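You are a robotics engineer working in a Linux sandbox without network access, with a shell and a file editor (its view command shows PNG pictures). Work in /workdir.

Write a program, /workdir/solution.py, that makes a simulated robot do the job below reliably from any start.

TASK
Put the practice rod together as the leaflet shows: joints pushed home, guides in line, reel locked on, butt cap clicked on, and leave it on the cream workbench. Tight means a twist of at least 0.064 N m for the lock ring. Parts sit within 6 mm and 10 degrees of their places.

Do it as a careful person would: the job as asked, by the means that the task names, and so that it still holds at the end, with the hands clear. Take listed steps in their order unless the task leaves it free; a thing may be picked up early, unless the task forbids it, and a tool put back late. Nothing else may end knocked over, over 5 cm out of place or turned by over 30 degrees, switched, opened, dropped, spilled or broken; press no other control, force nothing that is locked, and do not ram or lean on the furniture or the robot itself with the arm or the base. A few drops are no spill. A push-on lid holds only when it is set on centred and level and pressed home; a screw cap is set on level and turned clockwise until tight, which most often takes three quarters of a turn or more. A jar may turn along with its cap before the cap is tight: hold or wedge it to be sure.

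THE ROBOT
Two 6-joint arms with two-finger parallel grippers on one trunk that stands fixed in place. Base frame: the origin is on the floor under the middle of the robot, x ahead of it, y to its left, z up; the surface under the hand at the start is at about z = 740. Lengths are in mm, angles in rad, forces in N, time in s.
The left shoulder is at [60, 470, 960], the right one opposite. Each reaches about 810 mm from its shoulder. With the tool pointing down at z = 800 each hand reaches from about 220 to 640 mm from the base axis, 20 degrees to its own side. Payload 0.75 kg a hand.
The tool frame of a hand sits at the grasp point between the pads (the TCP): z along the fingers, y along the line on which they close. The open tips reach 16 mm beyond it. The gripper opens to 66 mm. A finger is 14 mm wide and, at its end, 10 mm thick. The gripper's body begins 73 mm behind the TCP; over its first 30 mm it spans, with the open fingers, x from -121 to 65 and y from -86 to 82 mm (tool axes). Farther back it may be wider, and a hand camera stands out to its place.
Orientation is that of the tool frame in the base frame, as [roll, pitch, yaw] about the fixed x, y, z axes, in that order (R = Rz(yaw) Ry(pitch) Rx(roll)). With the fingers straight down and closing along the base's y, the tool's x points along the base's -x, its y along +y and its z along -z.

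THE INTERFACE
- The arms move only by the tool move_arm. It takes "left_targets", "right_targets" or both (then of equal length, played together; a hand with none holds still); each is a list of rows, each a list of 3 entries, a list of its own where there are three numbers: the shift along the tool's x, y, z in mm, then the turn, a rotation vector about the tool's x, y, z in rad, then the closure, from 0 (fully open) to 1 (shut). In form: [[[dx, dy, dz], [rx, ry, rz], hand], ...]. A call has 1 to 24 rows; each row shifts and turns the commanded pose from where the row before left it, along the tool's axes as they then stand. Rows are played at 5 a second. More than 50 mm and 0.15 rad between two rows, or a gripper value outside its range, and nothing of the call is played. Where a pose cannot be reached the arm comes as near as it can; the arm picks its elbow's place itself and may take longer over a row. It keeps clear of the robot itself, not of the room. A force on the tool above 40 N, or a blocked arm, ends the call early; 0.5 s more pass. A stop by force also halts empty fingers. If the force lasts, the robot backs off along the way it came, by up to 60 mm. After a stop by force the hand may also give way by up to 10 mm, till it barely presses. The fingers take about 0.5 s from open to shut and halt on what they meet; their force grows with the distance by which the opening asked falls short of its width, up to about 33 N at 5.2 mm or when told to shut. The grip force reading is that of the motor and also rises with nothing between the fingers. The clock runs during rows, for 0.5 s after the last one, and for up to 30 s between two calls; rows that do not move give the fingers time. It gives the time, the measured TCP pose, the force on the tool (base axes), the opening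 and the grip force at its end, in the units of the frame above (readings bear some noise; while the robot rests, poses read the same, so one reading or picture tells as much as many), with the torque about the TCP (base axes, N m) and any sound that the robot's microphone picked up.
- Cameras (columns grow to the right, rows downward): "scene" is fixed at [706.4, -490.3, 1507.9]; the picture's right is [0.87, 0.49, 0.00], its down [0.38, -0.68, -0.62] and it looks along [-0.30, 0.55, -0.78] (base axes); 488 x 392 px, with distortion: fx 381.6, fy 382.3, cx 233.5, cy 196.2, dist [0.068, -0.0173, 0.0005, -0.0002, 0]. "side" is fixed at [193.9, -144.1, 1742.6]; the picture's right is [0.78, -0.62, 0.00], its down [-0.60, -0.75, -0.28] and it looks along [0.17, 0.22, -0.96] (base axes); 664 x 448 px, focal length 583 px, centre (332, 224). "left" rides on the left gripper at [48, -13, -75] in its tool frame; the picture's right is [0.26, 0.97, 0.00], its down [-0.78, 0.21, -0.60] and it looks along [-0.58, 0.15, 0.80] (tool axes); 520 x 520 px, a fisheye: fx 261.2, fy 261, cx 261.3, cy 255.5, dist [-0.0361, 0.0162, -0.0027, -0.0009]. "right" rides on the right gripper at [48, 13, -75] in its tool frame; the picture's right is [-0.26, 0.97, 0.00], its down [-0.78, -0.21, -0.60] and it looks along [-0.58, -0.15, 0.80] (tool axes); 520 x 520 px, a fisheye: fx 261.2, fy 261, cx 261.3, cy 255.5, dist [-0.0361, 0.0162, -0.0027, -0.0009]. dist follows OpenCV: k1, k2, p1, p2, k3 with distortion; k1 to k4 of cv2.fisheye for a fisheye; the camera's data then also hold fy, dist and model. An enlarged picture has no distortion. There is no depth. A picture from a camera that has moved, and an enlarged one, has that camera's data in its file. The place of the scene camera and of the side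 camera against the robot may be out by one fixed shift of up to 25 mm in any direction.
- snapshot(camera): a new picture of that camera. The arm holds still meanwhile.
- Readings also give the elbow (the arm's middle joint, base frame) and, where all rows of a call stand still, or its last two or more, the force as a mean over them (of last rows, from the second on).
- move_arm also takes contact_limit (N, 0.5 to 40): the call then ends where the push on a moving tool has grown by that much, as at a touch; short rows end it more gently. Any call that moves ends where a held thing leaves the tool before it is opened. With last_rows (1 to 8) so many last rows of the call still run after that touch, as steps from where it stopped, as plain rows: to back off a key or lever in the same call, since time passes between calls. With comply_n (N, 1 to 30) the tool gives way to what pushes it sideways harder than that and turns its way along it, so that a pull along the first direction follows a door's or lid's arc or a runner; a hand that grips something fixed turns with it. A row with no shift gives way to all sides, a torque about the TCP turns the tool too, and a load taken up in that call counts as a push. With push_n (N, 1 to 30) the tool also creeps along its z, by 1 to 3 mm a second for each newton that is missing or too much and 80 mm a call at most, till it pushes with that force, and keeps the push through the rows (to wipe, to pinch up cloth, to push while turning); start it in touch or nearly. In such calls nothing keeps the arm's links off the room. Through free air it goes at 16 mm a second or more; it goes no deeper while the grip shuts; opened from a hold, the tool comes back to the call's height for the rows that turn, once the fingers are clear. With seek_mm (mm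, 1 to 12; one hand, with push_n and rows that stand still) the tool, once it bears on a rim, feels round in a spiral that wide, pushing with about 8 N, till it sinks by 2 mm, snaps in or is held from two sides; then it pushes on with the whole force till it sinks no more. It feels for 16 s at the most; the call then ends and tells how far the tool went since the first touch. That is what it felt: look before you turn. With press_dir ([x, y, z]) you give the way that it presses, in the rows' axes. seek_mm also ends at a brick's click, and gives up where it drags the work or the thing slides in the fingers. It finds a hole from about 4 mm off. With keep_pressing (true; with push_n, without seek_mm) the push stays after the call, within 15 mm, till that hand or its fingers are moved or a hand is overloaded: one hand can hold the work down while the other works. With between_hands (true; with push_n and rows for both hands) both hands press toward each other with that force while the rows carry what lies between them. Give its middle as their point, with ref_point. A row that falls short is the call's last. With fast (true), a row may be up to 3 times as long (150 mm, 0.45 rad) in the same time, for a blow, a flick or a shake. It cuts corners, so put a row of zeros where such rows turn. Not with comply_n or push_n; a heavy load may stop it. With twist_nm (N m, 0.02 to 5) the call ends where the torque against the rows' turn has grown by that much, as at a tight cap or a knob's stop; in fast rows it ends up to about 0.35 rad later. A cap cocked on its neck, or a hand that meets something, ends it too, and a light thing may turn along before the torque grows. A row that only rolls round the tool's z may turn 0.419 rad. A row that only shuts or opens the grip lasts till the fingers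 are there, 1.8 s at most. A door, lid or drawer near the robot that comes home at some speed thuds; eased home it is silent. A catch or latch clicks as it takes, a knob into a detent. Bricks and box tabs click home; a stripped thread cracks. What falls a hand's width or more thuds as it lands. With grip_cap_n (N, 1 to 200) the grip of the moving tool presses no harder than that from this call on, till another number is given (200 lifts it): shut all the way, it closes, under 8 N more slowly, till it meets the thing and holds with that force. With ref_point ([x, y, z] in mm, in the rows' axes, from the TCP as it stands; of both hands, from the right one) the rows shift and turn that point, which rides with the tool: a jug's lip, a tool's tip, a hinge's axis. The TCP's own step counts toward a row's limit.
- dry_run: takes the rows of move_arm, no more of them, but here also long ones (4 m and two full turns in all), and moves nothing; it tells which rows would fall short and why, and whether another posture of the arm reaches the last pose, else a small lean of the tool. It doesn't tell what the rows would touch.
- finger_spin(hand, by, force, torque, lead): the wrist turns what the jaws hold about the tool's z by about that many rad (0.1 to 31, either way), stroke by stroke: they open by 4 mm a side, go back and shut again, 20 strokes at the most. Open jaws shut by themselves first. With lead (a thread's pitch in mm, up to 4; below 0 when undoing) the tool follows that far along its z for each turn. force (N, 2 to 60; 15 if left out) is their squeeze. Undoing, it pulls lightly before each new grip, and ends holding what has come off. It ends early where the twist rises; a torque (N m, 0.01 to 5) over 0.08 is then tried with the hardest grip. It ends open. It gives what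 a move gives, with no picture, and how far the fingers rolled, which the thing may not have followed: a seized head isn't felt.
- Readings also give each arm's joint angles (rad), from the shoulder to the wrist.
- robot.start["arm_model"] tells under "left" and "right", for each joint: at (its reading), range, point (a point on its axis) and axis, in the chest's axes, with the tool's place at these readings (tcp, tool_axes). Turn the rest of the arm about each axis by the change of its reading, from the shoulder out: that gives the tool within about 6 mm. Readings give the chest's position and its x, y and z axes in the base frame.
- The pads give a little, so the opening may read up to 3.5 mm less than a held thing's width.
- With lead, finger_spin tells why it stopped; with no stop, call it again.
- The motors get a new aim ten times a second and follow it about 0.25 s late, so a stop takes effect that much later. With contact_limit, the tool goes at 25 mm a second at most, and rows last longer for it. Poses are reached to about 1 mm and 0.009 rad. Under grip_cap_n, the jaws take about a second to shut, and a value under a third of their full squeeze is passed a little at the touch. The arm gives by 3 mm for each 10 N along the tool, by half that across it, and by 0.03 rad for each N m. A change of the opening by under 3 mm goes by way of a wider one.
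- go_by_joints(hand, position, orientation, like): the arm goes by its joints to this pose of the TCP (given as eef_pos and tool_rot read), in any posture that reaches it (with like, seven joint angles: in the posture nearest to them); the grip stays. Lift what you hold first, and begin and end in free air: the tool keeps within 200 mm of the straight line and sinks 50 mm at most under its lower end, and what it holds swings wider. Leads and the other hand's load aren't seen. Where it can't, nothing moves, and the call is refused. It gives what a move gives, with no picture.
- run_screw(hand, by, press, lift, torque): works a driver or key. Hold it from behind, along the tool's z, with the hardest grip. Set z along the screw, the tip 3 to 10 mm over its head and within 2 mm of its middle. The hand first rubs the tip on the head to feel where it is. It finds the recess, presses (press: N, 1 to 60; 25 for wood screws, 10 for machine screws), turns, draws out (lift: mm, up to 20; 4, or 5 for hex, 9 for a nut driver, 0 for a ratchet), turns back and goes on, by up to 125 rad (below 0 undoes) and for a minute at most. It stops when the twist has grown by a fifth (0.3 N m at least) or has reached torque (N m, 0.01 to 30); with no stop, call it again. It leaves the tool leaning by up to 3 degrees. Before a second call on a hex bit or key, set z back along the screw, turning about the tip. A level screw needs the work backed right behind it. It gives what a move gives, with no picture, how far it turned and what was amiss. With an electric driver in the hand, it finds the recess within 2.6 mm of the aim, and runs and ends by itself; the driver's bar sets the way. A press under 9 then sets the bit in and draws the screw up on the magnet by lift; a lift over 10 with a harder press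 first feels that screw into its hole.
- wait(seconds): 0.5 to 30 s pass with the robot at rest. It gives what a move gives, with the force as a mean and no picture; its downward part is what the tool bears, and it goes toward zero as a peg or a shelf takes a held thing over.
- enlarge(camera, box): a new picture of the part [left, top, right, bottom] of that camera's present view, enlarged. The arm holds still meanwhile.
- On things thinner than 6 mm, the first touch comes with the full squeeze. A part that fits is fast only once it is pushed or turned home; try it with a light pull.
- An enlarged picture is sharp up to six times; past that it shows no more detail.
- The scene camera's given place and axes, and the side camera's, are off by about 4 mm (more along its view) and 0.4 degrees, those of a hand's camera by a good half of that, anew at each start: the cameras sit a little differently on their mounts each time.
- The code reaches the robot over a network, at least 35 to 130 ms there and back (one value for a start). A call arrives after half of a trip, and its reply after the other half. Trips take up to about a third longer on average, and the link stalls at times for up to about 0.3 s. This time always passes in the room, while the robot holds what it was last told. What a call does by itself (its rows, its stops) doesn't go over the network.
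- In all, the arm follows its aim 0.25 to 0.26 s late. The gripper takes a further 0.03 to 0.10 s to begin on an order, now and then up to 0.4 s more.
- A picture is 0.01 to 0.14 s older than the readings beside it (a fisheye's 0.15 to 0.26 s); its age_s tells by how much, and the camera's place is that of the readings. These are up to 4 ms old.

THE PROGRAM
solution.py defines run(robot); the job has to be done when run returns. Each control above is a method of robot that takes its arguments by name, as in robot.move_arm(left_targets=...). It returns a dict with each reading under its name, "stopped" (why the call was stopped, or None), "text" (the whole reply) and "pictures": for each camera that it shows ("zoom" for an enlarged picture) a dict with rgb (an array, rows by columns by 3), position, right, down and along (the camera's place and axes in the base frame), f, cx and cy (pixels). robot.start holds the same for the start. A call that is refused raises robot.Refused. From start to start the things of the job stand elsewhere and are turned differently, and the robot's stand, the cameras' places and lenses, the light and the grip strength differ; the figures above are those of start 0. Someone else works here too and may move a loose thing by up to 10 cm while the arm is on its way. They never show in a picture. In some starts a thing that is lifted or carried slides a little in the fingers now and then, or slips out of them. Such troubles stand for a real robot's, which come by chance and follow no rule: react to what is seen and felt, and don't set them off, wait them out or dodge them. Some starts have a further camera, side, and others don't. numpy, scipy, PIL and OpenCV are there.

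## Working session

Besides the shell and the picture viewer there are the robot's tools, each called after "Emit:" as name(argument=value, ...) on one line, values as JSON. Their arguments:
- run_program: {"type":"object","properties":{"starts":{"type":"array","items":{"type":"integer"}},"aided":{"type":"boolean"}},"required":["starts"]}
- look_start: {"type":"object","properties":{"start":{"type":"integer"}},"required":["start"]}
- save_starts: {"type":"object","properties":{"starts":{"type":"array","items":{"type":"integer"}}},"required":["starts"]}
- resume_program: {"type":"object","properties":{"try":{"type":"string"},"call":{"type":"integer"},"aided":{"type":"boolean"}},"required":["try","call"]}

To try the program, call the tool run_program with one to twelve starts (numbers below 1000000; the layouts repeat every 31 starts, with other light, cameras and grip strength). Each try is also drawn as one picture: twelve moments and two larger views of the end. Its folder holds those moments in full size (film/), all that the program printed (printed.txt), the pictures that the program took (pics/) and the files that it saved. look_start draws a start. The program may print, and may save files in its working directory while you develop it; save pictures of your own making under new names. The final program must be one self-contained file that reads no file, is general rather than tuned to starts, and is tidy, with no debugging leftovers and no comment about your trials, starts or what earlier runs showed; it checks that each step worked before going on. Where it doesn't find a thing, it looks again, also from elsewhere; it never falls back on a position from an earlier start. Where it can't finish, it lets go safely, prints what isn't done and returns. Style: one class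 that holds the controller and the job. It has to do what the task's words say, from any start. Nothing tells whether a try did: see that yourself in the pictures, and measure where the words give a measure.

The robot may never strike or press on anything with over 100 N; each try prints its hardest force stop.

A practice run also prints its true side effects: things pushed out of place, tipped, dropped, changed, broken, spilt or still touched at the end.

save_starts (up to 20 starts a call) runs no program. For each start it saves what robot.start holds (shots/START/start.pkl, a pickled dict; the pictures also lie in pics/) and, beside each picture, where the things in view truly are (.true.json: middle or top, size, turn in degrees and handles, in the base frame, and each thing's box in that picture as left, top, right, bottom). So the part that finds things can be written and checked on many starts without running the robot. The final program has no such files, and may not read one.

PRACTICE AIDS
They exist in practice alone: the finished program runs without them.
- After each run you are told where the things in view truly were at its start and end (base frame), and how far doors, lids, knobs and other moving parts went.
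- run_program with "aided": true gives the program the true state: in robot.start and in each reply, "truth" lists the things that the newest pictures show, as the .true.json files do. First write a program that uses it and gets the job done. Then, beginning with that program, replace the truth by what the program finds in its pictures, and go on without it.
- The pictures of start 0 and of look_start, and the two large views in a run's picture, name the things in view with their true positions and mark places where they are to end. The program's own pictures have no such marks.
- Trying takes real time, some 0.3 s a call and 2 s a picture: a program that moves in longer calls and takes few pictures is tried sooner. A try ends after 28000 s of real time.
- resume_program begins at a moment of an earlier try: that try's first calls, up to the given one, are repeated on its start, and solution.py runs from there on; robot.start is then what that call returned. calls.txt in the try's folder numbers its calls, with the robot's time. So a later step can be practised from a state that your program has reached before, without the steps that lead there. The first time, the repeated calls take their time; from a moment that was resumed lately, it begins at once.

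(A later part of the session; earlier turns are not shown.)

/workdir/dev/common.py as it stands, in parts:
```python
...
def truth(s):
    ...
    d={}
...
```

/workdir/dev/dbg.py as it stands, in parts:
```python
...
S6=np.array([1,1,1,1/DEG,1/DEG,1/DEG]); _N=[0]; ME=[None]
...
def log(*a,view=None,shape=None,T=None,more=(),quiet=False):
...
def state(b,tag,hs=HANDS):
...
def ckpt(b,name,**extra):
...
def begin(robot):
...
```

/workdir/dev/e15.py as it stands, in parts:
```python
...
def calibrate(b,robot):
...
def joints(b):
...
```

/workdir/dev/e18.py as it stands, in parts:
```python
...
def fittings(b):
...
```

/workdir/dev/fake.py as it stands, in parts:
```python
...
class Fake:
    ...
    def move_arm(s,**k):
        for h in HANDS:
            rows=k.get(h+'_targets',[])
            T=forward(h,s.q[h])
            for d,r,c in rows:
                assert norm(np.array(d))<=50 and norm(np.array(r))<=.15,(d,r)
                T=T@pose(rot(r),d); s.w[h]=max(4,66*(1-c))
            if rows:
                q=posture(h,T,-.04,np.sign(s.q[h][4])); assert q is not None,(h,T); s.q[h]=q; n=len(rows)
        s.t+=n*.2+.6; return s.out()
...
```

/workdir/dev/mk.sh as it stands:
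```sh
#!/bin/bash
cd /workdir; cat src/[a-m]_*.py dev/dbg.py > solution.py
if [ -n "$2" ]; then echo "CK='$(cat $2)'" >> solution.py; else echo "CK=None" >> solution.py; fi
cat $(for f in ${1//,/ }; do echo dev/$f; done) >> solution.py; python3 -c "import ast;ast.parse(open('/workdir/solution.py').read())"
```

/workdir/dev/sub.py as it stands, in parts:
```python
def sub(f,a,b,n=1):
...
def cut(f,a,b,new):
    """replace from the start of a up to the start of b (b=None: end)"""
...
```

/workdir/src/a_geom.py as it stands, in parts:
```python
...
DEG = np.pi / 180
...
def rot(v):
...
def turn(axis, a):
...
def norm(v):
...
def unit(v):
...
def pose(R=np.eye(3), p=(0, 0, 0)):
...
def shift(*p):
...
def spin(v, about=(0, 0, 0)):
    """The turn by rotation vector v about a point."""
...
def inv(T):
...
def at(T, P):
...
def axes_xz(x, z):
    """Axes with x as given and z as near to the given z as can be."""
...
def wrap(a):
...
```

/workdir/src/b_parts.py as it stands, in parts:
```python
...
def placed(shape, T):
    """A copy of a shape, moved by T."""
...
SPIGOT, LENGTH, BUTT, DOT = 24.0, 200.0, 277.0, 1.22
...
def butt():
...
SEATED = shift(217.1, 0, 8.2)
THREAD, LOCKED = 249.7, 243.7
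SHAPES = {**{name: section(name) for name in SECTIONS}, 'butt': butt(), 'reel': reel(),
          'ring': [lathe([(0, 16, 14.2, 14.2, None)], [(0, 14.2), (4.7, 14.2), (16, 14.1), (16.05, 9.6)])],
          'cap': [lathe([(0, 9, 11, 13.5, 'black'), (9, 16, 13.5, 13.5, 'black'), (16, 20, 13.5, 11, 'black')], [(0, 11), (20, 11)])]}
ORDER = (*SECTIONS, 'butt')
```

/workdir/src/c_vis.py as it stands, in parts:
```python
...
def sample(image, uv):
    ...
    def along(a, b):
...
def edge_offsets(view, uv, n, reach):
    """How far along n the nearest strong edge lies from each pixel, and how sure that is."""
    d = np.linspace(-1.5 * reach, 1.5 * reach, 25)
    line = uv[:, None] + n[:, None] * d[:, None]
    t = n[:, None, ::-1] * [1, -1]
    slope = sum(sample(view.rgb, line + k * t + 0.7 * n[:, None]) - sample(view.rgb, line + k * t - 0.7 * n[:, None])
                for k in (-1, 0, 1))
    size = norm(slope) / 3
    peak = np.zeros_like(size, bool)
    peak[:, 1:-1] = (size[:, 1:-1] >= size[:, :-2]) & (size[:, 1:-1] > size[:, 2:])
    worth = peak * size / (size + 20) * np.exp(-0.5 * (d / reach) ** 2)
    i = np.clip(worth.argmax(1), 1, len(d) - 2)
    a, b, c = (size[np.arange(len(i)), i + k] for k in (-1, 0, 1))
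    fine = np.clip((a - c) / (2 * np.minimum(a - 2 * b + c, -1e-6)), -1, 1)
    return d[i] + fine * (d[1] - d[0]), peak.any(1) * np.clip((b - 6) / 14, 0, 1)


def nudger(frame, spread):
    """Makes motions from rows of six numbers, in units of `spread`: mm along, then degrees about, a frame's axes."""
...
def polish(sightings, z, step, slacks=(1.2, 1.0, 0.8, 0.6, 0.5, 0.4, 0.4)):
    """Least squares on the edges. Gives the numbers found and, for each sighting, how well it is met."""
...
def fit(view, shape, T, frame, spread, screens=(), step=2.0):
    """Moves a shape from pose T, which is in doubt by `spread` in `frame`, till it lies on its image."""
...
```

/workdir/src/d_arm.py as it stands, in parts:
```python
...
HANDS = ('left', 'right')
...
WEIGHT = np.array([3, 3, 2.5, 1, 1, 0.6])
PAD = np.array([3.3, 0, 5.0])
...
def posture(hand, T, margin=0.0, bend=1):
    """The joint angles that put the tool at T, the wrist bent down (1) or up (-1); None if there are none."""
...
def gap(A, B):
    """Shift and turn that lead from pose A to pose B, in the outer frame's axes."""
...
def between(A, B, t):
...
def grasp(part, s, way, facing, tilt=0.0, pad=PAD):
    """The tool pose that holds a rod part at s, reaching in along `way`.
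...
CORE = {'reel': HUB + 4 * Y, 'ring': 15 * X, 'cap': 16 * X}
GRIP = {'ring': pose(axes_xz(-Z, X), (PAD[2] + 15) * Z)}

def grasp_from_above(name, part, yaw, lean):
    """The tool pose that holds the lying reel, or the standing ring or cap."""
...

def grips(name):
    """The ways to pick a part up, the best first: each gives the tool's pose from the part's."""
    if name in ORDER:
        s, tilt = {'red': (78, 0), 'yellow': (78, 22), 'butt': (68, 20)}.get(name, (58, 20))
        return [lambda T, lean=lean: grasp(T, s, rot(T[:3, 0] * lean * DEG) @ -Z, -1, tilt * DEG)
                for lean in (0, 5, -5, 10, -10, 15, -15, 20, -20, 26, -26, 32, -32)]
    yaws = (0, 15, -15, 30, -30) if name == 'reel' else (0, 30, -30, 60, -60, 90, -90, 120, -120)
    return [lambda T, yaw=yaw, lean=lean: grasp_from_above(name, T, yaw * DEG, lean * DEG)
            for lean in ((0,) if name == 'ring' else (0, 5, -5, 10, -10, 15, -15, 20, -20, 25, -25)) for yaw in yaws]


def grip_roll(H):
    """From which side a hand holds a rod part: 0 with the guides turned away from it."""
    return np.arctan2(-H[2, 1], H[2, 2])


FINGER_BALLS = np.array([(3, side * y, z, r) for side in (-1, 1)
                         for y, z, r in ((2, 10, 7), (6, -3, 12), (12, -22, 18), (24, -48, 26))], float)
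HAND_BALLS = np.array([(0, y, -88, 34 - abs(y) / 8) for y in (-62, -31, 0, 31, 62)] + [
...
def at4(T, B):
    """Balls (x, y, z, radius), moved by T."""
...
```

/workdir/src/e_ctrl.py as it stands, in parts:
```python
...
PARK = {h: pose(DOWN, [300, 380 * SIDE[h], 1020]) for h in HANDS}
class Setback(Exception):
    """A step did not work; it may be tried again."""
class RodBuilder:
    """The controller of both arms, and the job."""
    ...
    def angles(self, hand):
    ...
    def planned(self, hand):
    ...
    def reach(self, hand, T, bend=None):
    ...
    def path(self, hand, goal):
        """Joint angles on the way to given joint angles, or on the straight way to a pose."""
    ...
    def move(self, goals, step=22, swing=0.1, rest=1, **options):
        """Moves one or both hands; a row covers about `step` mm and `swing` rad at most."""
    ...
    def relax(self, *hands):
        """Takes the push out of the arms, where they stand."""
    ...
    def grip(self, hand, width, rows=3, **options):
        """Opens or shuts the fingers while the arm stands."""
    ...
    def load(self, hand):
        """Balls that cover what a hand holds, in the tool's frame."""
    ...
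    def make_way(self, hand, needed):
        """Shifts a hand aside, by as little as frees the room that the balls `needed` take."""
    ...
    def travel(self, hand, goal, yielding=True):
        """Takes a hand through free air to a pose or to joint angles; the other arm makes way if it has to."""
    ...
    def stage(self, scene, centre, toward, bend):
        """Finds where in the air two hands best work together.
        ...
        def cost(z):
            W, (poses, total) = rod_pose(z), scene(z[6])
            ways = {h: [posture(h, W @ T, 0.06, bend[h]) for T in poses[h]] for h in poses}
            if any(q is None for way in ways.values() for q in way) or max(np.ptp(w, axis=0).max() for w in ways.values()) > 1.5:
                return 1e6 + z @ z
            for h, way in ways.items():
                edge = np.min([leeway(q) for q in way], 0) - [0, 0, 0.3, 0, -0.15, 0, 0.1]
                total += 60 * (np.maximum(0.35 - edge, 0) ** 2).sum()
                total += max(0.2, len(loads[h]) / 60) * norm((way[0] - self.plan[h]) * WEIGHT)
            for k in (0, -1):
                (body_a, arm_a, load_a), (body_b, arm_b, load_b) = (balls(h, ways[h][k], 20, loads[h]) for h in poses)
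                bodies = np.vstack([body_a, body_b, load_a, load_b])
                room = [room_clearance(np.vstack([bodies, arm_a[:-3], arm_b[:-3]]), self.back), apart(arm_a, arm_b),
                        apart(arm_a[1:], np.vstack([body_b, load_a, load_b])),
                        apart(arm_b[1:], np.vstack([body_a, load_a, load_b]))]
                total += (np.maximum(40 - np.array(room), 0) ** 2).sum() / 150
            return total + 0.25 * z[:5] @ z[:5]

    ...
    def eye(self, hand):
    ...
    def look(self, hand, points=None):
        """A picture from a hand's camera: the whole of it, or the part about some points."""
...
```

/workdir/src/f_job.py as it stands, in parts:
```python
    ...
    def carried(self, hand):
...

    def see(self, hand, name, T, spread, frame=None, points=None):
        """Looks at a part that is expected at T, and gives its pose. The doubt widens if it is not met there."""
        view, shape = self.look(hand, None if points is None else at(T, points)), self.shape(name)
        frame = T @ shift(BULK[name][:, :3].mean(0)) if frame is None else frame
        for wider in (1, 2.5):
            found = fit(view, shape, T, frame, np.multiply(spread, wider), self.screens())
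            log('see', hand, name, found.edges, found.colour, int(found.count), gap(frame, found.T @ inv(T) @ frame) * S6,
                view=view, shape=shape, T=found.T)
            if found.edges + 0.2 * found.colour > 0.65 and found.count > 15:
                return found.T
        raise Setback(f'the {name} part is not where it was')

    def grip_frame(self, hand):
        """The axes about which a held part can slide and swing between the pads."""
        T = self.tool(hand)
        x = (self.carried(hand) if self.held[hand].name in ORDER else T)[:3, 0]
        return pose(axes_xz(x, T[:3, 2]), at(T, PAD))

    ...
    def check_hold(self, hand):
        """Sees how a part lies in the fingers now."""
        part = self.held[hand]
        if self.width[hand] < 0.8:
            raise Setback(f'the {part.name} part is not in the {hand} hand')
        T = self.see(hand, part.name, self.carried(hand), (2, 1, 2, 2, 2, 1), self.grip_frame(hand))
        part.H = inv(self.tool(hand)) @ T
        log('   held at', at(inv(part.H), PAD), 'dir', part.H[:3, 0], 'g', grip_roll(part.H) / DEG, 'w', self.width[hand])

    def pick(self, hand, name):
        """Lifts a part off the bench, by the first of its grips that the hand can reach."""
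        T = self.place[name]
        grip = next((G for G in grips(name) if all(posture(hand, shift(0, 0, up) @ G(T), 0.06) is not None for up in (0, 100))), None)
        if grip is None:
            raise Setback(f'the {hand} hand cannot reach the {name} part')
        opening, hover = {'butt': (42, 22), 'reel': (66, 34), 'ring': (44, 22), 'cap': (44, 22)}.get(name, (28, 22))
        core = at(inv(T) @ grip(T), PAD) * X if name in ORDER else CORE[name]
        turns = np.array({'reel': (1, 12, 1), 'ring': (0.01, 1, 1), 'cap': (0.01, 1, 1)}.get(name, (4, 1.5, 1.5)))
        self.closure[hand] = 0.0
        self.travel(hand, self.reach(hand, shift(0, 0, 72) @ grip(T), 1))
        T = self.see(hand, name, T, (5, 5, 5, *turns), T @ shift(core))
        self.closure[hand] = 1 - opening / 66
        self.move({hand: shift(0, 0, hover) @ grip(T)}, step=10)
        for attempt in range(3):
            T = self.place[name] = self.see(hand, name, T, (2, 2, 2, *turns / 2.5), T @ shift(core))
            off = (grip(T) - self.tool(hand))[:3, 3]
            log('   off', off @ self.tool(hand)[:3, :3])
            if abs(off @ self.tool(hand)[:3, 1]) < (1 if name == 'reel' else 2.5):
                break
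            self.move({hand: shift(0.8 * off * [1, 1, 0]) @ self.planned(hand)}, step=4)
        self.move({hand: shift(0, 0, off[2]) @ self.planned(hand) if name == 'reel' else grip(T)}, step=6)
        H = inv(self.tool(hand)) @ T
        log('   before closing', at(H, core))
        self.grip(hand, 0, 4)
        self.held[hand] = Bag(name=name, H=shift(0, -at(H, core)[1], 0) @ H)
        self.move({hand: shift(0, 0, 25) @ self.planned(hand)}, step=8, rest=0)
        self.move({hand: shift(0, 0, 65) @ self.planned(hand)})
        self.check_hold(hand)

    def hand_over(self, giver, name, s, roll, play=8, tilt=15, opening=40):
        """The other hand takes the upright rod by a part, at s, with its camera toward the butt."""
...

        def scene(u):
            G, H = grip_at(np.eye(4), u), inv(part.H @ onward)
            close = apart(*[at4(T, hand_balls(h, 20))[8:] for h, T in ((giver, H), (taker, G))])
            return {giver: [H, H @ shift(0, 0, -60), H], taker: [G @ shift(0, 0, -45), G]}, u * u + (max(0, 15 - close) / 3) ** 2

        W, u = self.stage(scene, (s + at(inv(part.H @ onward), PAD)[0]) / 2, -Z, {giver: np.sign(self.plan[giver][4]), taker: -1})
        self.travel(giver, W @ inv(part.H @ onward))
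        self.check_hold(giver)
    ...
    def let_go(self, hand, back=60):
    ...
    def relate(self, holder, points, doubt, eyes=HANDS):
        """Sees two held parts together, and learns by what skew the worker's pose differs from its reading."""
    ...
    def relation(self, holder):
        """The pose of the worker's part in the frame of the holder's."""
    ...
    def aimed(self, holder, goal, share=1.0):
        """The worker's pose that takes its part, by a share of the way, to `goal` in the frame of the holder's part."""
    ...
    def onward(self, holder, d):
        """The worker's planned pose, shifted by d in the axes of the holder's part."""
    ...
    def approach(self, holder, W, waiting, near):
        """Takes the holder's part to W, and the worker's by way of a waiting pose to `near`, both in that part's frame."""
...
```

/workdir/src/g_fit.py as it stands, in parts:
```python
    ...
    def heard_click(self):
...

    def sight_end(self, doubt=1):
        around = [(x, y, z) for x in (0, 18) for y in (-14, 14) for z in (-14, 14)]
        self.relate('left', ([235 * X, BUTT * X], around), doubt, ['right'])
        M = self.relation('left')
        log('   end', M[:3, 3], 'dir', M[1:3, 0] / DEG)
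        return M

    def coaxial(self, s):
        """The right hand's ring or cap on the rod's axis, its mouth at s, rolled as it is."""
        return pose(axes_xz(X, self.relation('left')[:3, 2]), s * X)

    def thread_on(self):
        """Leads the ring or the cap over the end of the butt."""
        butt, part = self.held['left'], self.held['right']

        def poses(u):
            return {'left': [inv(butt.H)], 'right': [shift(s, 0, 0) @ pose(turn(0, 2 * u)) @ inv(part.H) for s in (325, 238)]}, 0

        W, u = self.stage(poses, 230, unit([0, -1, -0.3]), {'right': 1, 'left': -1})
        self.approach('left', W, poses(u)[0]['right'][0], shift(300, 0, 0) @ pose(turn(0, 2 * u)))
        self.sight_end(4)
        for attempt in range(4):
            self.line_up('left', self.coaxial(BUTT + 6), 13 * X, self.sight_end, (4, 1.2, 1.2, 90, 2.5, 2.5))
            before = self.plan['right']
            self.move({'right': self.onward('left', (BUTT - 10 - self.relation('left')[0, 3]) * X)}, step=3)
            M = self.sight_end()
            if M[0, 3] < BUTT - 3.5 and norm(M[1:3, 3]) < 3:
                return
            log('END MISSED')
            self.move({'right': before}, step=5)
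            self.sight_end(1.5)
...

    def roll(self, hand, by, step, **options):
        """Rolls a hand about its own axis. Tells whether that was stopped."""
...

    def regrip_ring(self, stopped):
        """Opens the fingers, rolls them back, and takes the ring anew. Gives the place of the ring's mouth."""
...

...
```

```bash
cd /workdir/dev; grep -E "see right" ../runs/031_start3/log.txt | tail -4; grep -E "relate|  end" ../runs/031_start5/log.txt | sed -n '19,34p' | cut -c1-100 | grep -n . | head -0; ls ../runs/031_start3/d*.jpg | tail -3; ls ../runs/031_start5/d*.jpg | tail -1; python3 - <<'EOF'
from common import *
import numpy as np
for s in range(31):
    t=truth(s); b=t['cream workbench']; c=b.get('top',b.get('centre')); e=c[0]-340
    def corners(k):
        v=t[k]; a=np.radians(v['yaw']); u=np.array([np.cos(a),np.sin(a)]); w=np.array([-u[1],u[0]])
        return np.array([np.array(v['centre'][:2])+i*u*v['size'][0]/2+j*w*v['size'][1]/2 for i in(-1,1) for j in(-1,1)])
    r=corners('section rest'); k=r[:,0].argmin()
    bt=t['cork-gripped butt section']
    print(s,'edge',e,'yc',c[1],'rest near',(r[k]-[e,0]).round(),'butt',np.round(bt['centre'][:2]),round(bt['yaw']),'dx',round(bt['centre'][0]-e), 'small dx',[round(t[k]['centre'][0]-e) for k in ('small fly reel','lock ring','butt cap') if k in t])
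print(t['section rest'])
EOF
```

```text
 146.8 [21] see right reel 0.88 0.56 355 [-0.69  0.86 -1.21 -0.01 -0.6   0.1 ]
 154.0 [22] see right reel 0.82 0.56 359 [ 0.56  0.17  0.53 -0.   -0.01  0.  ]
 173.1 [24] see right reel 0.61 0.10 357 [-1.5   1.96 -0.03 -1.52  1.68  0.13]
 173.1 [25] see right reel 0.62 0.10 357 [-1.49  1.97 -0.04 -1.48  1.74  0.19]
../runs/031_start3/d023.jpg
../runs/031_start3/d024.jpg
../runs/031_start3/d025.jpg
../runs/031_start5/d117.jpg
0 edge 185.0 yc -20.0 rest near [ 74. 182.] butt [ 570. -181.] -88 dx 385 small dx [283, 385, 233]
1 edge 185.0 yc -70.0 rest near [ 58. 223.] butt [ 541. -200.] -87 dx 356 small dx [174, 297, 377]
2 edge 285.0 yc -20.0 rest near [ 73. 251.] butt [ 589. -249.] -101 dx 304 small dx [140, 264, 210]
3 edge 235.0 yc 30.0 rest near [170. 295.] butt [ 576. -197.] -85 dx 341 small dx [172, 234, 238]
4 edge 185.0 yc 30.0 rest near [113. 216.] butt [ 551. -153.] -94 dx 366 small dx [197, 226, 150]
5 edge 335.0 yc -20.0 rest near [101. 344.] butt [ 687. -274.] -74 dx 352 small dx [253, 117, 134]
6 edge 235.0 yc 30.0 rest near [153. 349.] butt [ 631. -178.] -81 dx 396 small dx [264, 110, 250]
7 edge 235.0 yc -70.0 rest near [177. 283.] butt [ 543. -327.] -93 dx 308 small dx [328, 175, 170]
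8 edge 235.0 yc -70.0 rest near [149. 284.] butt [ 592. -268.] -88 dx 357 small dx [336, 190, 151]
9 edge 185.0 yc -20.0 rest near [120. 290.] butt [ 542. -161.] -91 dx 357 small dx [250, 312, 240]
10 edge 185.0 yc -20.0 rest near [140. 202.] butt [ 498. -258.] -91 dx 313 small dx [132, 219, 100]
11 edge 235.0 yc 30.0 rest near [130. 249.] butt [ 585. -180.] -90 dx 350 small dx [211, 245, 286]
12 edge 285.0 yc 80.0 rest near [ 90. 145.] butt [630. -56.] -92 dx 345 small dx [175, 293, 280]
13 edge 285.0 yc 30.0 rest near [128. 328.] butt [ 640. -106.] -93 dx 355 small dx [203, 155, 232]
14 edge 185.0 yc 80.0 rest near [175. 195.] butt [ 557. -110.] -87 dx 372 small dx [278, 122, 254]
15 edge 235.0 yc 30.0 rest near [126. 297.] butt [ 600. -180.] -86 dx 365 small dx [266, 238, 171]
16 edge 235.0 yc 30.0 rest near [186.  98.] butt [ 578. -209.] -83 dx 343 small dx [197, 276, 351]
17 edge 185.0 yc 130.0 rest near [ 69. 398.] butt [550. -18.] -86 dx 365 small dx [179, 398, 217]
18 edge 235.0 yc 30.0 rest near [132. 363.] butt [ 555. -178.] -88 dx 320 small dx [112, 237, 38]
19 edge 235.0 yc 80.0 rest near [210. 388.] butt [592. -60.] -98 dx 357 small dx [254, 211, 266]
20 edge 335.0 yc 30.0 rest near [115. 268.] butt [ 687. -159.] -91 dx 352 small dx [185, 227, 264]
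21 edge 235.0 yc -20.0 rest near [172. 135.] butt [ 611. -249.] -91 dx 376 small dx [270, 137, 134]
22 edge 185.0 yc -70.0 rest near [178. 203.] butt [ 521. -255.] -86 dx 336 small dx [179, 114, 160]
23 edge 235.0 yc 30.0 rest near [124. 125.] butt [ 580. -147.] -84 dx 345 small dx [196, 115, 168]
24 edge 185.0 yc 30.0 rest near [138. 345.] butt [ 505. -197.] -114 dx 320 small dx [279, 213, 179]
25 edge 185.0 yc -20.0 rest near [ 82. 197.] butt [ 509. -282.] -100 dx 324 small dx [315, 95, 164]
26 edge 285.0 yc -20.0 rest near [146. 197.] butt [ 617. -212.] -93 dx 332 small dx [291, 205, 194]
27 edge 235.0 yc 30.0 rest near [ 29. 295.] butt [ 632. -176.] -95 dx 397 small dx [238, 355, 132]
28 edge 235.0 yc -20.0 rest near [111. 342.] butt [ 549. -260.] -104 dx 314 small dx [326, 244, 430]
29 edge 185.0 yc 80.0 rest near [173. 435.] butt [517. -31.] -85 dx 332 small dx [224, 277, 206]
30 edge 235.0 yc 80.0 rest near [143. 154.] butt [ 567. -154.] -85 dx 332 small dx [156, 146, 187]
{'name': 'section rest', 'centre': [472.0, 257.0, 754.0], 'size': [210.0, 184.0, 28.0], 'yaw': -91.0, 'tilt': 0, 'foot_top_z': [740.0, 768.0], 'box': [103, 74, 256, 220]}
```

```bash
cd /workdir/dev; grep -nE "relate|  end" ../runs/031_start5/log.txt | grep -E "^[0-9]+: *(297|324|338|354|380|460|462)" | cut -c1-110; python3 d.py 031_start3 3 1 22 24 25; cp ../v/s1.png ../v/s2.png;  python3 d.py 031_start5 4 .8 79 86 87 88 95 111 115 117
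```

```text
147: 297.4  relate [0.32 0.75] [181, 368]
148: 297.4  relate [0.5  0.75] [182, 368]
149: 297.4     end [240.     1.47   4.06] dir [1.19 3.38]
170: 324.9  relate [0.6  0.54] [116, 299]
171: 324.9  relate [0.83 0.74] [192, 292]
172: 324.9     end [247.52   0.09   0.65] dir [-0.08  0.91]
176: 338.9  relate [0.72 0.78] [197, 310]
177: 338.9     end [246.68   0.03   0.9 ] dir [ 0.26 -3.92]
181: 354.4  relate [0.26 0.69] [186, 310]
182: 354.4  relate [0.82 0.68] [179, 308]
183: 354.4     end [245.43  -0.6    0.29] dir [1.71 1.27]
204: 380.1  relate [0.85 0.69] [181, 277]
205: 380.1     end [243.47   0.8    1.58] dir [-0.17  1.02]
267: 460.2  relate [0.77 0.83] [127, 292]
268: 460.2     end [263.26  -0.32  -0.42] dir [-3.22 -1.07]
269: 462.0  relate [0.77 0.9 ] [128, 286]
270: 462.0     end [265.09   0.    -0.06] dir [-2.72 -0.14]
```

View /workdir/v/s2.png

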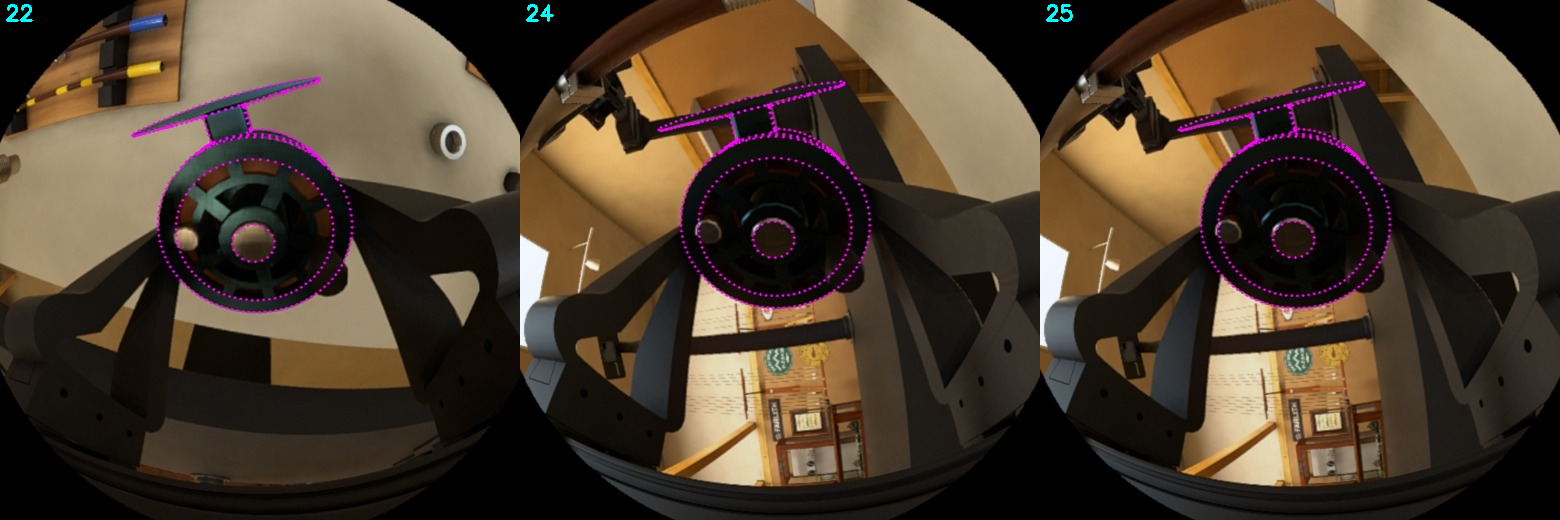

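View /workdir/v/s1.png

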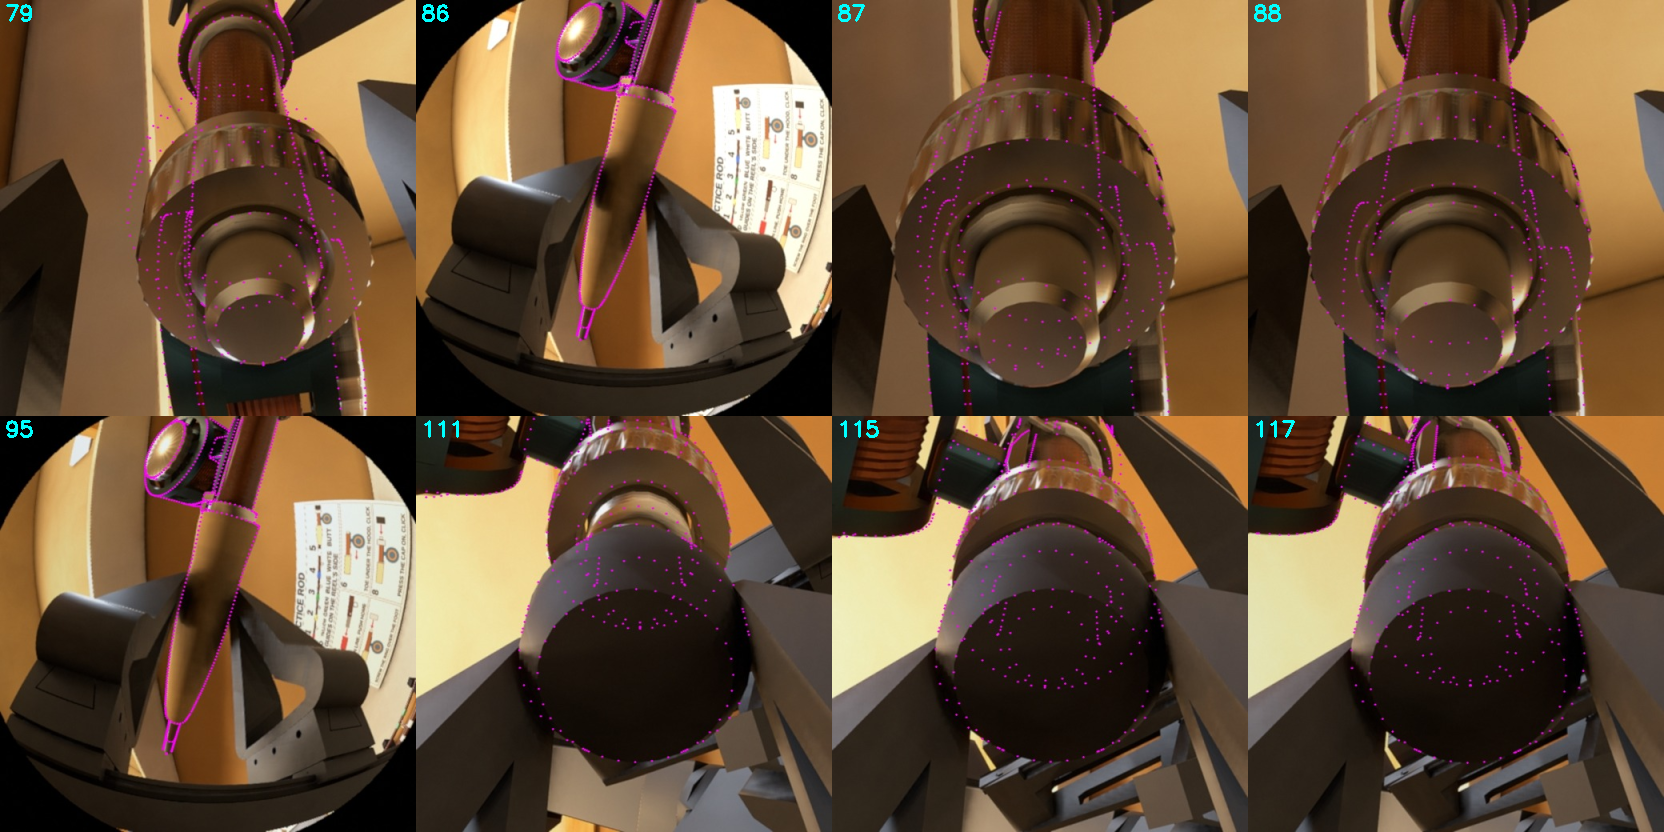

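```bash
cd /workdir/dev
grep "see right butt" ../runs/031_start5/log.txt | head -3; grep "see right butt" ../runs/031_start3/log.txt | head -2; python3 d.py 031_start5 2 1.2 13 14; cp ../v/s1.png ../v/s2.png;  python3 d.py 031_start3 2 1.2 13 14; python3 -c "
from PIL import Image
a=Image.open('/workdir/v/s2.png');b=Image.open('/workdir/v/s1.png');c=Image.new('RGB',(a.width,a.height*2));c.paste(a,(0,0));c.paste(b,(0,a.height));c.save('/workdir/v/s1.png')"
```

```text
  99.1 [13] see right butt 0.82 0.82 252 [ 4.83  6.55 -0.62 -0.25 -4.12  0.27]
 101.6 [14] see right butt 0.88 0.87 285 [-0.26  0.92 -0.08 -0.25  0.5   0.03]
 103.2 [15] see right butt 0.86 0.89 284 [-0.2  -0.73 -0.68  0.02  0.06 -0.05]
  94.9 [13] see right butt 0.88 0.76 247 [-9.51  3.75 -0.23 -1.61  0.61 -0.  ]
  97.4 [14] see right butt 0.84 0.67 276 [-0.68 -0.01 -2.36 -0.35 -0.01 -0.07]
```

View /workdir/v/s1.png

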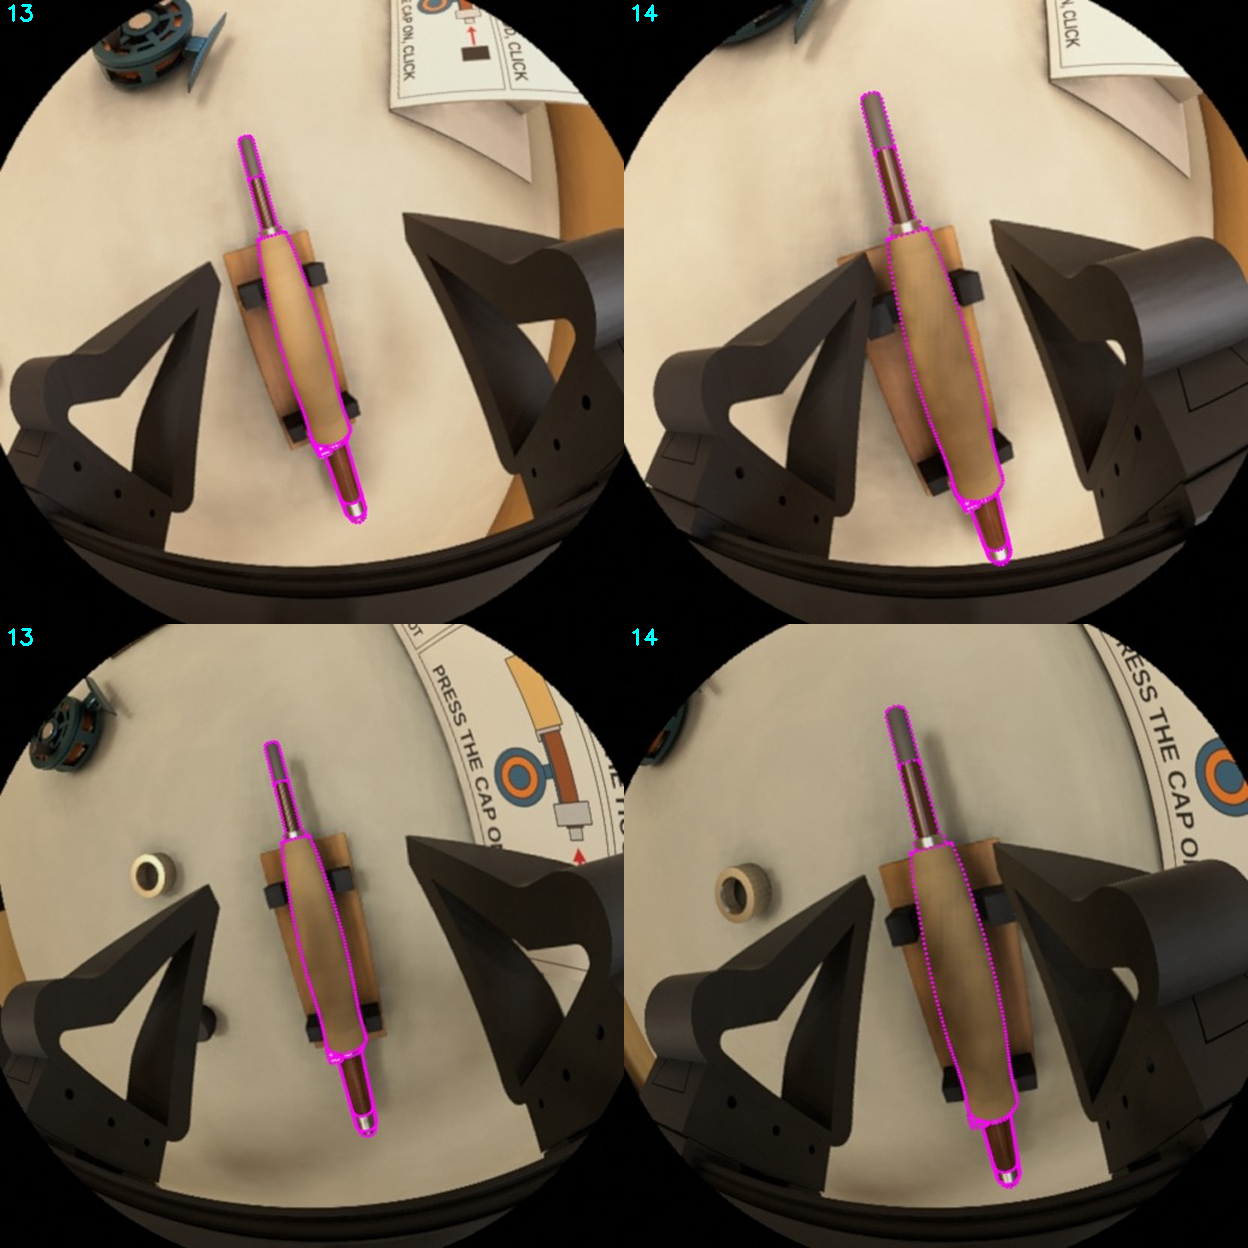

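```bash
cd /workdir; python3 - <<'EOF'
import sys; sys.path.insert(0,'/workdir/dev')
from sub import *
sub('src/c_vis.py',"    return d[i] + fine * (d[1] - d[0]), peak.any(1) * np.clip((b - 6) / 14, 0, 1)",
"    gain = np.clip(np.sqrt(90 / (sample(view.rgb, uv[None])[0].mean(1) + 8)), 1, 2)\n    return d[i] + fine * (d[1] - d[0]), peak.any(1) * np.clip((gain * b - 6) / 14, 0, 1)")
cut('src/f_job.py',"    def see(self","    def grip_frame(",'''    def see(self, hand, name, T, spread, frame, enough=0.65):
        """Looks at a part that is expected at T, and gives its pose. The doubt widens till it is met well."""
        view, shape, best = self.look(hand), self.shape(name), None
        for wider in (1, 2.2, 4):
            found = fit(view, shape, T, frame, np.multiply(spread, wider), self.screens())
            log('see', hand, name, found.edges, found.colour, int(found.count), gap(frame, found.T @ inv(T) @ frame) * S6,
                view=view, shape=shape, T=found.T)
            found.merit = (found.edges + 0.2 * found.colour) * (found.count > 15) - 0.01 * wider
            best = found if best is None or found.merit > best.merit else best
            if best.merit > 0.75:
                break
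        if best.merit < enough:
            raise Setback(f'the {name} part is not where it was')
        return best.T

''')
sub('src/f_job.py',"(2, 1, 2, 2, 2, 1), self.grip_frame(hand))","(2, 1, 2, 2, 2, 1), self.grip_frame(hand), 0.5)")
sub('src/f_job.py',"            off = (grip(T) - self.tool(hand))[:3, 3]\n            log('   off', off @ self.tool(hand)[:3, :3])\n            if abs(off @ self.tool(hand)[:3, 1])",
"            off = (grip(T) - self.tool(hand))[:3, 3]\n            log('   off', off)\n            if abs(off[:2] @ self.tool(hand)[:2, 1])")
sub('src/f_job.py',"(1 if name == 'reel' else 2.5)","(1 if name == 'reel' else 3)")
cut('src/d_arm.py',"def grips(name)","def grip_roll(H)",'''def grips(name):
    """The ways to pick a part up, the best first: each gives the tool's pose from the part's."""
    leans = (0, 5, -5, 10, -10, 15, -15, 20, -20, 25, -25, 30, -30)
    if name in ORDER:
        places = {'red': [(78, 0), (78, 15)], 'yellow': [(78, 22)], 'butt': [(68, 20), (106, 35)]}.get(name, [(58, 20)])
        return [lambda T, s=s, tilt=tilt, lean=lean: grasp(T, s, rot(T[:3, 0] * lean * DEG) @ -Z, -1, tilt * DEG)
                for most in (leans, (35, -35, 40, -40)) for s, tilt in places for lean in most]
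    yaws = (0, 15, -15, 30, -30) if name == 'reel' else (0, 30, -30, 60, -60, 90, -90)
    return [lambda T, yaw=yaw, lean=lean: grasp_from_above(name, T, yaw * DEG, lean * DEG) for lean in leans for yaw in yaws]


def best_grip(hand, name, T):
    """The first way to pick a part up at T that a hand can reach, or None."""
    return next((grip for grip in grips(name)
                 if all(posture(hand, shift(0, 0, up) @ grip(T), 0.06) is not None for up in (0, 90))), None)


''')
sub('src/f_job.py',"""        grip = next((G for G in grips(name) if all(posture(hand, shift(0, 0, up) @ G(T), 0.06) is not None for up in (0, 100))), None)
""","""        grip = best_grip(hand, name, T)
""")
sub('src/e_ctrl.py',"""                total += max(0.2, len(loads[h]) / 60) * norm((way[0] - self.plan[h]) * WEIGHT)
""","""                total += max(0.2, len(loads[h]) / 60) * norm((way[0] - self.plan[h]) * WEIGHT)
                total += len(loads[h]) / 8 * (np.cross(W[:3, 0], Z) @ (W @ poses[h][0])[:3, 1]) ** 2
""")
cut('src/g_fit.py',"    def sight_end(","    def coaxial(",'''    def sight_end(self, doubt=1):
        self.relate('left', ([235 * X, BUTT * X], AROUND), doubt, ['right'])
        M = self.relation('left')
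        log('   end', M[:3, 3], 'dir', M[1:3, 0] / DEG)
        return M

''')
sub('src/b_parts.py',"THREAD, LOCKED = 249.7, 243.7\n","THREAD, LOCKED, CAPPED, LEAD = 249.7, 243.7, 264.3, 1.5 / (2 * np.pi)\nAROUND = np.array([(x, y, z) for x in (0, 18) for y in (-14, 14) for z in (-14, 14)])\n")
cut('src/g_fit.py',"        def poses(u):","        self.sight_end(4)",'''        def scene(u):
            grips = ((325, part.H), (245, part.H), (240, GRIP if part.name == 'ring' else part.H))
            return {'left': [inv(butt.H)], 'right': [pose(turn(0, 2 * u), s * X) @ inv(H) for s, H in grips]}, 0

        W, u = self.stage(scene, 230, unit([0, -1, -0.3]), {'right': 1, 'left': -1})
        self.approach('left', W, scene(u)[0]['right'][0], pose(turn(0, 2 * u), 300 * X))
''')
sub('src/d_arm.py',"GRIP = {'ring': pose(axes_xz(-Z, X), (PAD[2] + 15) * Z)}","GRIP = pose(axes_xz(-Z, -X), (PAD[2] + 15) * Z)")
cut('src/g_fit.py',"    def regrip_ring(",None,'''    def sight_ring(self):
        """Sees how far the ring has run down the thread, and where the rod stands from the right hand."""
        T, ring = inv(self.skew) @ self.carried('left'), self.fitted['ring']
        frame, screens = T @ ring, self.screens()
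        view = self.look('right', at(frame, np.vstack([AROUND, 35 * X, -20 * X])))
        for wider in (1, 2.5):
            seen = fit(view, self.shape('butt', 0), T, frame, np.array([2.5, 2.5, 2.5, 3, 1.5, 1.5]) * wider, screens, 1.2)
            if seen.edges > 0.62:
                break
        else:
            raise Setback('the ring is not seen on the rod')
        moved, slid = nudger(seen.T @ ring, (1, 1, 1, 1, 0.5, 0.5)), nudger(np.eye(4), (1.5, 0, 0, 0, 0, 0))
        rest = SHAPES['butt'] + placed(SHAPES['reel'], SEATED)
        z, found = polish([(view, rest, lambda z: moved(z[:, :6]) @ seen.T, screens + [(seen.T @ ring, SHAPES['ring'])]),
                           (view, SHAPES['ring'], lambda z: moved(z[:, :6]) @ seen.T @ ring @ slid(z[:, [6] * 6]), screens + [(seen.T, rest)])],
                          np.zeros(7), 1.2)
        self.skew = self.carried('left') @ inv(found[0].T)
        self.fitted['ring'] = shift(np.clip(ring[0, 3] + 1.5 * z[6], LOCKED - 0.5, THREAD + 1), 0, 0)
        log('   ring', ring[0, 3], ring[0, 3] + 1.5 * z[6], seen.edges, found[0].edges, found[1].edges, view=view, shape=rest, T=found[0].T, more=[(SHAPES['ring'], found[1].T)])
        return found[1].T

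    def regrip_ring(self):
        """Rolls the open fingers back, and takes the ring anew with the wrist in line with it."""
        for back in (False, True, False, False):
            if back:
                self.roll('right', -2.5 - self.plan['right'][5], 0.4)
            tool = self.tool('right')
            ring = self.sight_ring() if back or self.plan['right'][5] < -2.4 else inv(self.skew) @ self.carried('left') @ self.fitted['ring']
            goal = pose(axes_xz(ring[:3, 0], -tool[:3, 0]), ring[:3, 3]) @ inv(GRIP)
            off = gap(tool, goal)
            log('   off', off * S6)
            if norm(off[:3]) > 2 or norm(off[3:]) > 4 * DEG:
                self.move({'right': between(tool, goal, 0.85) @ inv(tool) @ self.planned('right')}, step=4, swing=0.05)
            if self.plan['right'][5] < -2.3 and norm(off[:3]) < 4 and norm(off[3:]) < 6 * DEG:
                break
        self.grip('right', 0, 4)

    def turn_ring(self, by, step):
        """Turns the ring on. Tells whether the twist grew, or the rod began to turn along."""
        before, start = self.joints['right'][5], grip_roll(self.held['left'].H)
        stiff = self.roll('right', by, step, twist_nm=0.1)
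        self.fitted['ring'] = shift(max(LOCKED, self.fitted['ring'][0, 3] - LEAD * (self.joints['right'][5] - before)), 0, 0)
        self.check_hold('left')
        return stiff or abs(wrap(grip_roll(self.held['left'].H) - start)) > 0.3 * min(by, 1)

    def release_ring(self):
        self.grip('right', 44, 4)
        if abs(self.aim['right'] - self.joints['right'])[5] > 0.04:
            self.aim['right'][5], self.plan['right'][5] = self.joints['right'][5], self.angles('right')[5]

    def fit_ring(self):
        """Screws the ring over the heel of the reel's foot, till the wrist twice feels it tight."""
        if 'ring' not in self.fitted:
            self.thread_on()
            for s in (258, THREAD - 2, THREAD - 5):
                self.move({'right': self.aimed('left', self.coaxial(s), 0.9)}, step=4)
                if self.sight_end()[0, 3] < THREAD + 1.2:
                    break
            self.move({'right': self.aimed('left', shift(-3, 0, 0) @ self.relation('left') @ pose(turn(0, -0.5)))}, step=4)
            self.held['right'], self.fitted['ring'] = None, shift(THREAD, 0, 0)
            self.release_ring()
        stiff = False
        for stroke in range(14):
            self.regrip_ring()
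            again, left = stiff, (self.fitted['ring'][0, 3] - LOCKED) / LEAD
            if again and left < 6:
                stiff = self.turn_ring(0.6, 0.025)
            else:
                stiff = self.turn_ring(4.8, 0.2) if left > 8.5 else any(self.turn_ring(0.9, 0.1) for _ in range(6))
            self.release_ring()
            if again and stiff and left < 6:
                self.fitted['ring'] = shift(LOCKED, 0, 0)
                return self.let_go('right', 60)
        raise Setback('the lock ring does not get tight')

    def fit_cap(self):
        """Presses the cap on till it clicks."""
        self.thread_on()
        for push in range(9):
            self.move({'right': self.onward('left', -4 * X), 'left': shift(2 * self.carried('left')[:3, 0]) @ self.planned('left')}, step=3)
            if self.heard_click():
                break
        clicked = self.heard_click()
        self.relax(*HANDS)
        if not clicked or self.sight_end(2)[0, 3] > CAPPED + 3:
            raise Setback('the cap does not click on')
        self.fitted['cap'] = shift(CAPPED, 0, 0)
        self.let_go('right', 50)

    def lay_down(self, T):
        """The right hand lays the rod on the bench, its butt section at T."""
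        self.check_hold('right')
        self.make_way('left', at4(T @ inv(self.held['right'].H), self.load('right')))
        above = shift(0, 0, 95) @ T @ spin(-0.05 * Z * 0 + [0, 0, 0.04], 100 * X)
        self.travel('right', self.reach('right', above @ inv(self.held['right'].H), 1))
        for up in (35, 0):
            self.check_hold('right')
            self.move({'right': shift(0, 0, up - 3) @ T @ inv(self.held['right'].H)}, step=6, swing=0.02)
        state(self, 'down', ['right'])
        self.check_hold('right')
        T = self.carried('right')
        self.grip('right', 50, 4)
        self.held['right'] = None
        self.move({'right': shift(0, 0, 70) @ self.planned('right')}, step=10)
        return self.see('right', 'butt', T, (4, 4, 4, 8, 1, 1), T @ shift(140, 0, 0))
''')
sub('src/g_fit.py',"spin(-0.05 * Z * 0 + [0, 0, 0.04], 100 * X)","spin(-0.04 * Z, 100 * X)")
EOF
cat > dev/e22.py <<'EOF'
def lane(b):
    t=b.t0; w=t['cream workbench']; c=w.get('top',w.get('centre')); e=c[0]-340
    p=np.array([e+110,c[1]-400,756.]); tip=np.array([e+15,p[1]+980,744.])
    R=axes_xz(unit(p-tip),-X); return pose(R,p-100*R[:,0])
def near(b):
    for i,n in enumerate(('reel','ring','cap')):
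        if best_grip('right',n,b.place[n]) is None: raise Setback('far '+n)
def main(robot):
    b,k=begin(robot)
    if not k: calibrate(b,robot)
    places(b)
    if 'butt' not in b.rod: joints(b)
    if not b.held['left'] and not b.fitted:
        b.hand_over('right','butt',max(135,at(inv(b.held['right'].H),PAD)[0]+40),-45,15,15,50); ckpt(b,'cork')
    fittings(b)
    if b.held['left']: b.hand_over('left','butt',at(inv(b.held['left'].H),PAD)[0]-55,90,4,15,50); ckpt(b,'last')
    b.lay_down(lane(b))
    b.travel('right',b.reach('right',PARK['right'],1))
EOF
dev/mk.sh e15.py,e18.py,e22.py; cd dev; cat > fakestub.py <<'EOF'
RodBuilder.sight_ring=lambda s:inv(s.skew)@s.carried('left')@s.fitted['ring']
_t=RodBuilder.turn_ring
RodBuilder.turn_ring=lambda s,by,step:_t(s,by,step) or s.fitted['ring'][0,3]<=LOCKED
RodBuilder.heard_click=lambda s:True
EOF
sed -i 's/assert norm(np.array(d))<=50 and norm(np.array(r))<=.15,(d,r)/assert norm(np.array(d))<=50 and norm(np.array(r))<=(.15 if any(d) or any(r[:2]) else .419),(d,r)/' fake.py
timeout 550 python3 fake.py 3 4 5 8 12 13 17 19 20 2>&1 | grep -v CRASH | cut -c1-220
```

```text
3 Setback('there is no free way for the right hand [[135.59 118.44]\n [116.44  44.96]]') sim 439 calls 194 cpu 11 stages ['1.81', '2.55', '0.80', '1.82', '0.56', '3.29', '1.02', '3.77', '2.78', '5.21', '4.97', '5.91'] yi
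4 Setback('there is no free way for the right hand [[ 85.31 113.36]\n [ 80.27  51.41]]') sim 437 calls 189 cpu 11 stages ['1.91', '2.87', '0.99', '2.06', '0.56', '2.13', '0.91', '3.60', '2.95', '5.22', '4.96', '5.96'] yi
5 Setback('there is no free way for the right hand [[124.83 113.16]\n [115.46  43.2 ]]') sim 434 calls 191 cpu 10 stages ['1.61', '2.20', '0.63', '2.05', '0.57', '2.00', '1.14', '2.56', '3.15', '5.24', '5.48', '5.87'] yi
8 Setback('there is no free way for the right hand [[133.35 115.13]\n [118.43  56.63]]') sim 438 calls 194 cpu 10 stages ['1.62', '2.16', '0.64', '1.95', '0.57', '2.06', '0.95', '3.27', '2.63', '5.35', '4.84', '5.85'] yi
12 Setback('the right hand cannot reach the butt part') sim 378 calls 169 cpu 7 stages ['1.66', '2.22', '0.64', '1.96', '0.57', '2.07', '0.95', '3.27', '2.78', '5.24'] yield 3
13 Setback('there is no free way for the right hand [[ 87.62 105.89]\n [ 93.54  92.66]]') sim 421 calls 191 cpu 11 stages ['1.63', '2.59', '0.77', '1.73', '0.47', '3.30', '1.02', '4.05', '2.78', '5.21', '5.26', '6.16'] y
17 Setback('there is no free way for the right hand [[ 86.86 105.89]\n [ 98.13  57.48]]') sim 432 calls 195 cpu 13 stages ['1.99', '2.57', '0.82', '1.68', '0.64', '3.38', '0.92', '4.35', '2.23', '5.41', '5.17', '6.00'] y
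19 Setback('there is no free way for the right hand [[ 87.32 105.89]\n [ 82.47  54.46]]') sim 428 calls 192 cpu 17 stages ['1.67', '2.60', '0.80', '1.60', '0.45', '3.28', '1.02', '4.04', '2.78', '5.21', '5.27', '6.12'] y
20 Setback('there is no free way for the right hand [[136.22 105.89]\n [115.98  75.59]]') sim 434 calls 193 cpu 20 stages ['1.71', '2.64', '0.83', '1.73', '0.46', '3.42', '0.99', '3.82', '2.67', '5.32', '5.65', '6.10'] y
```

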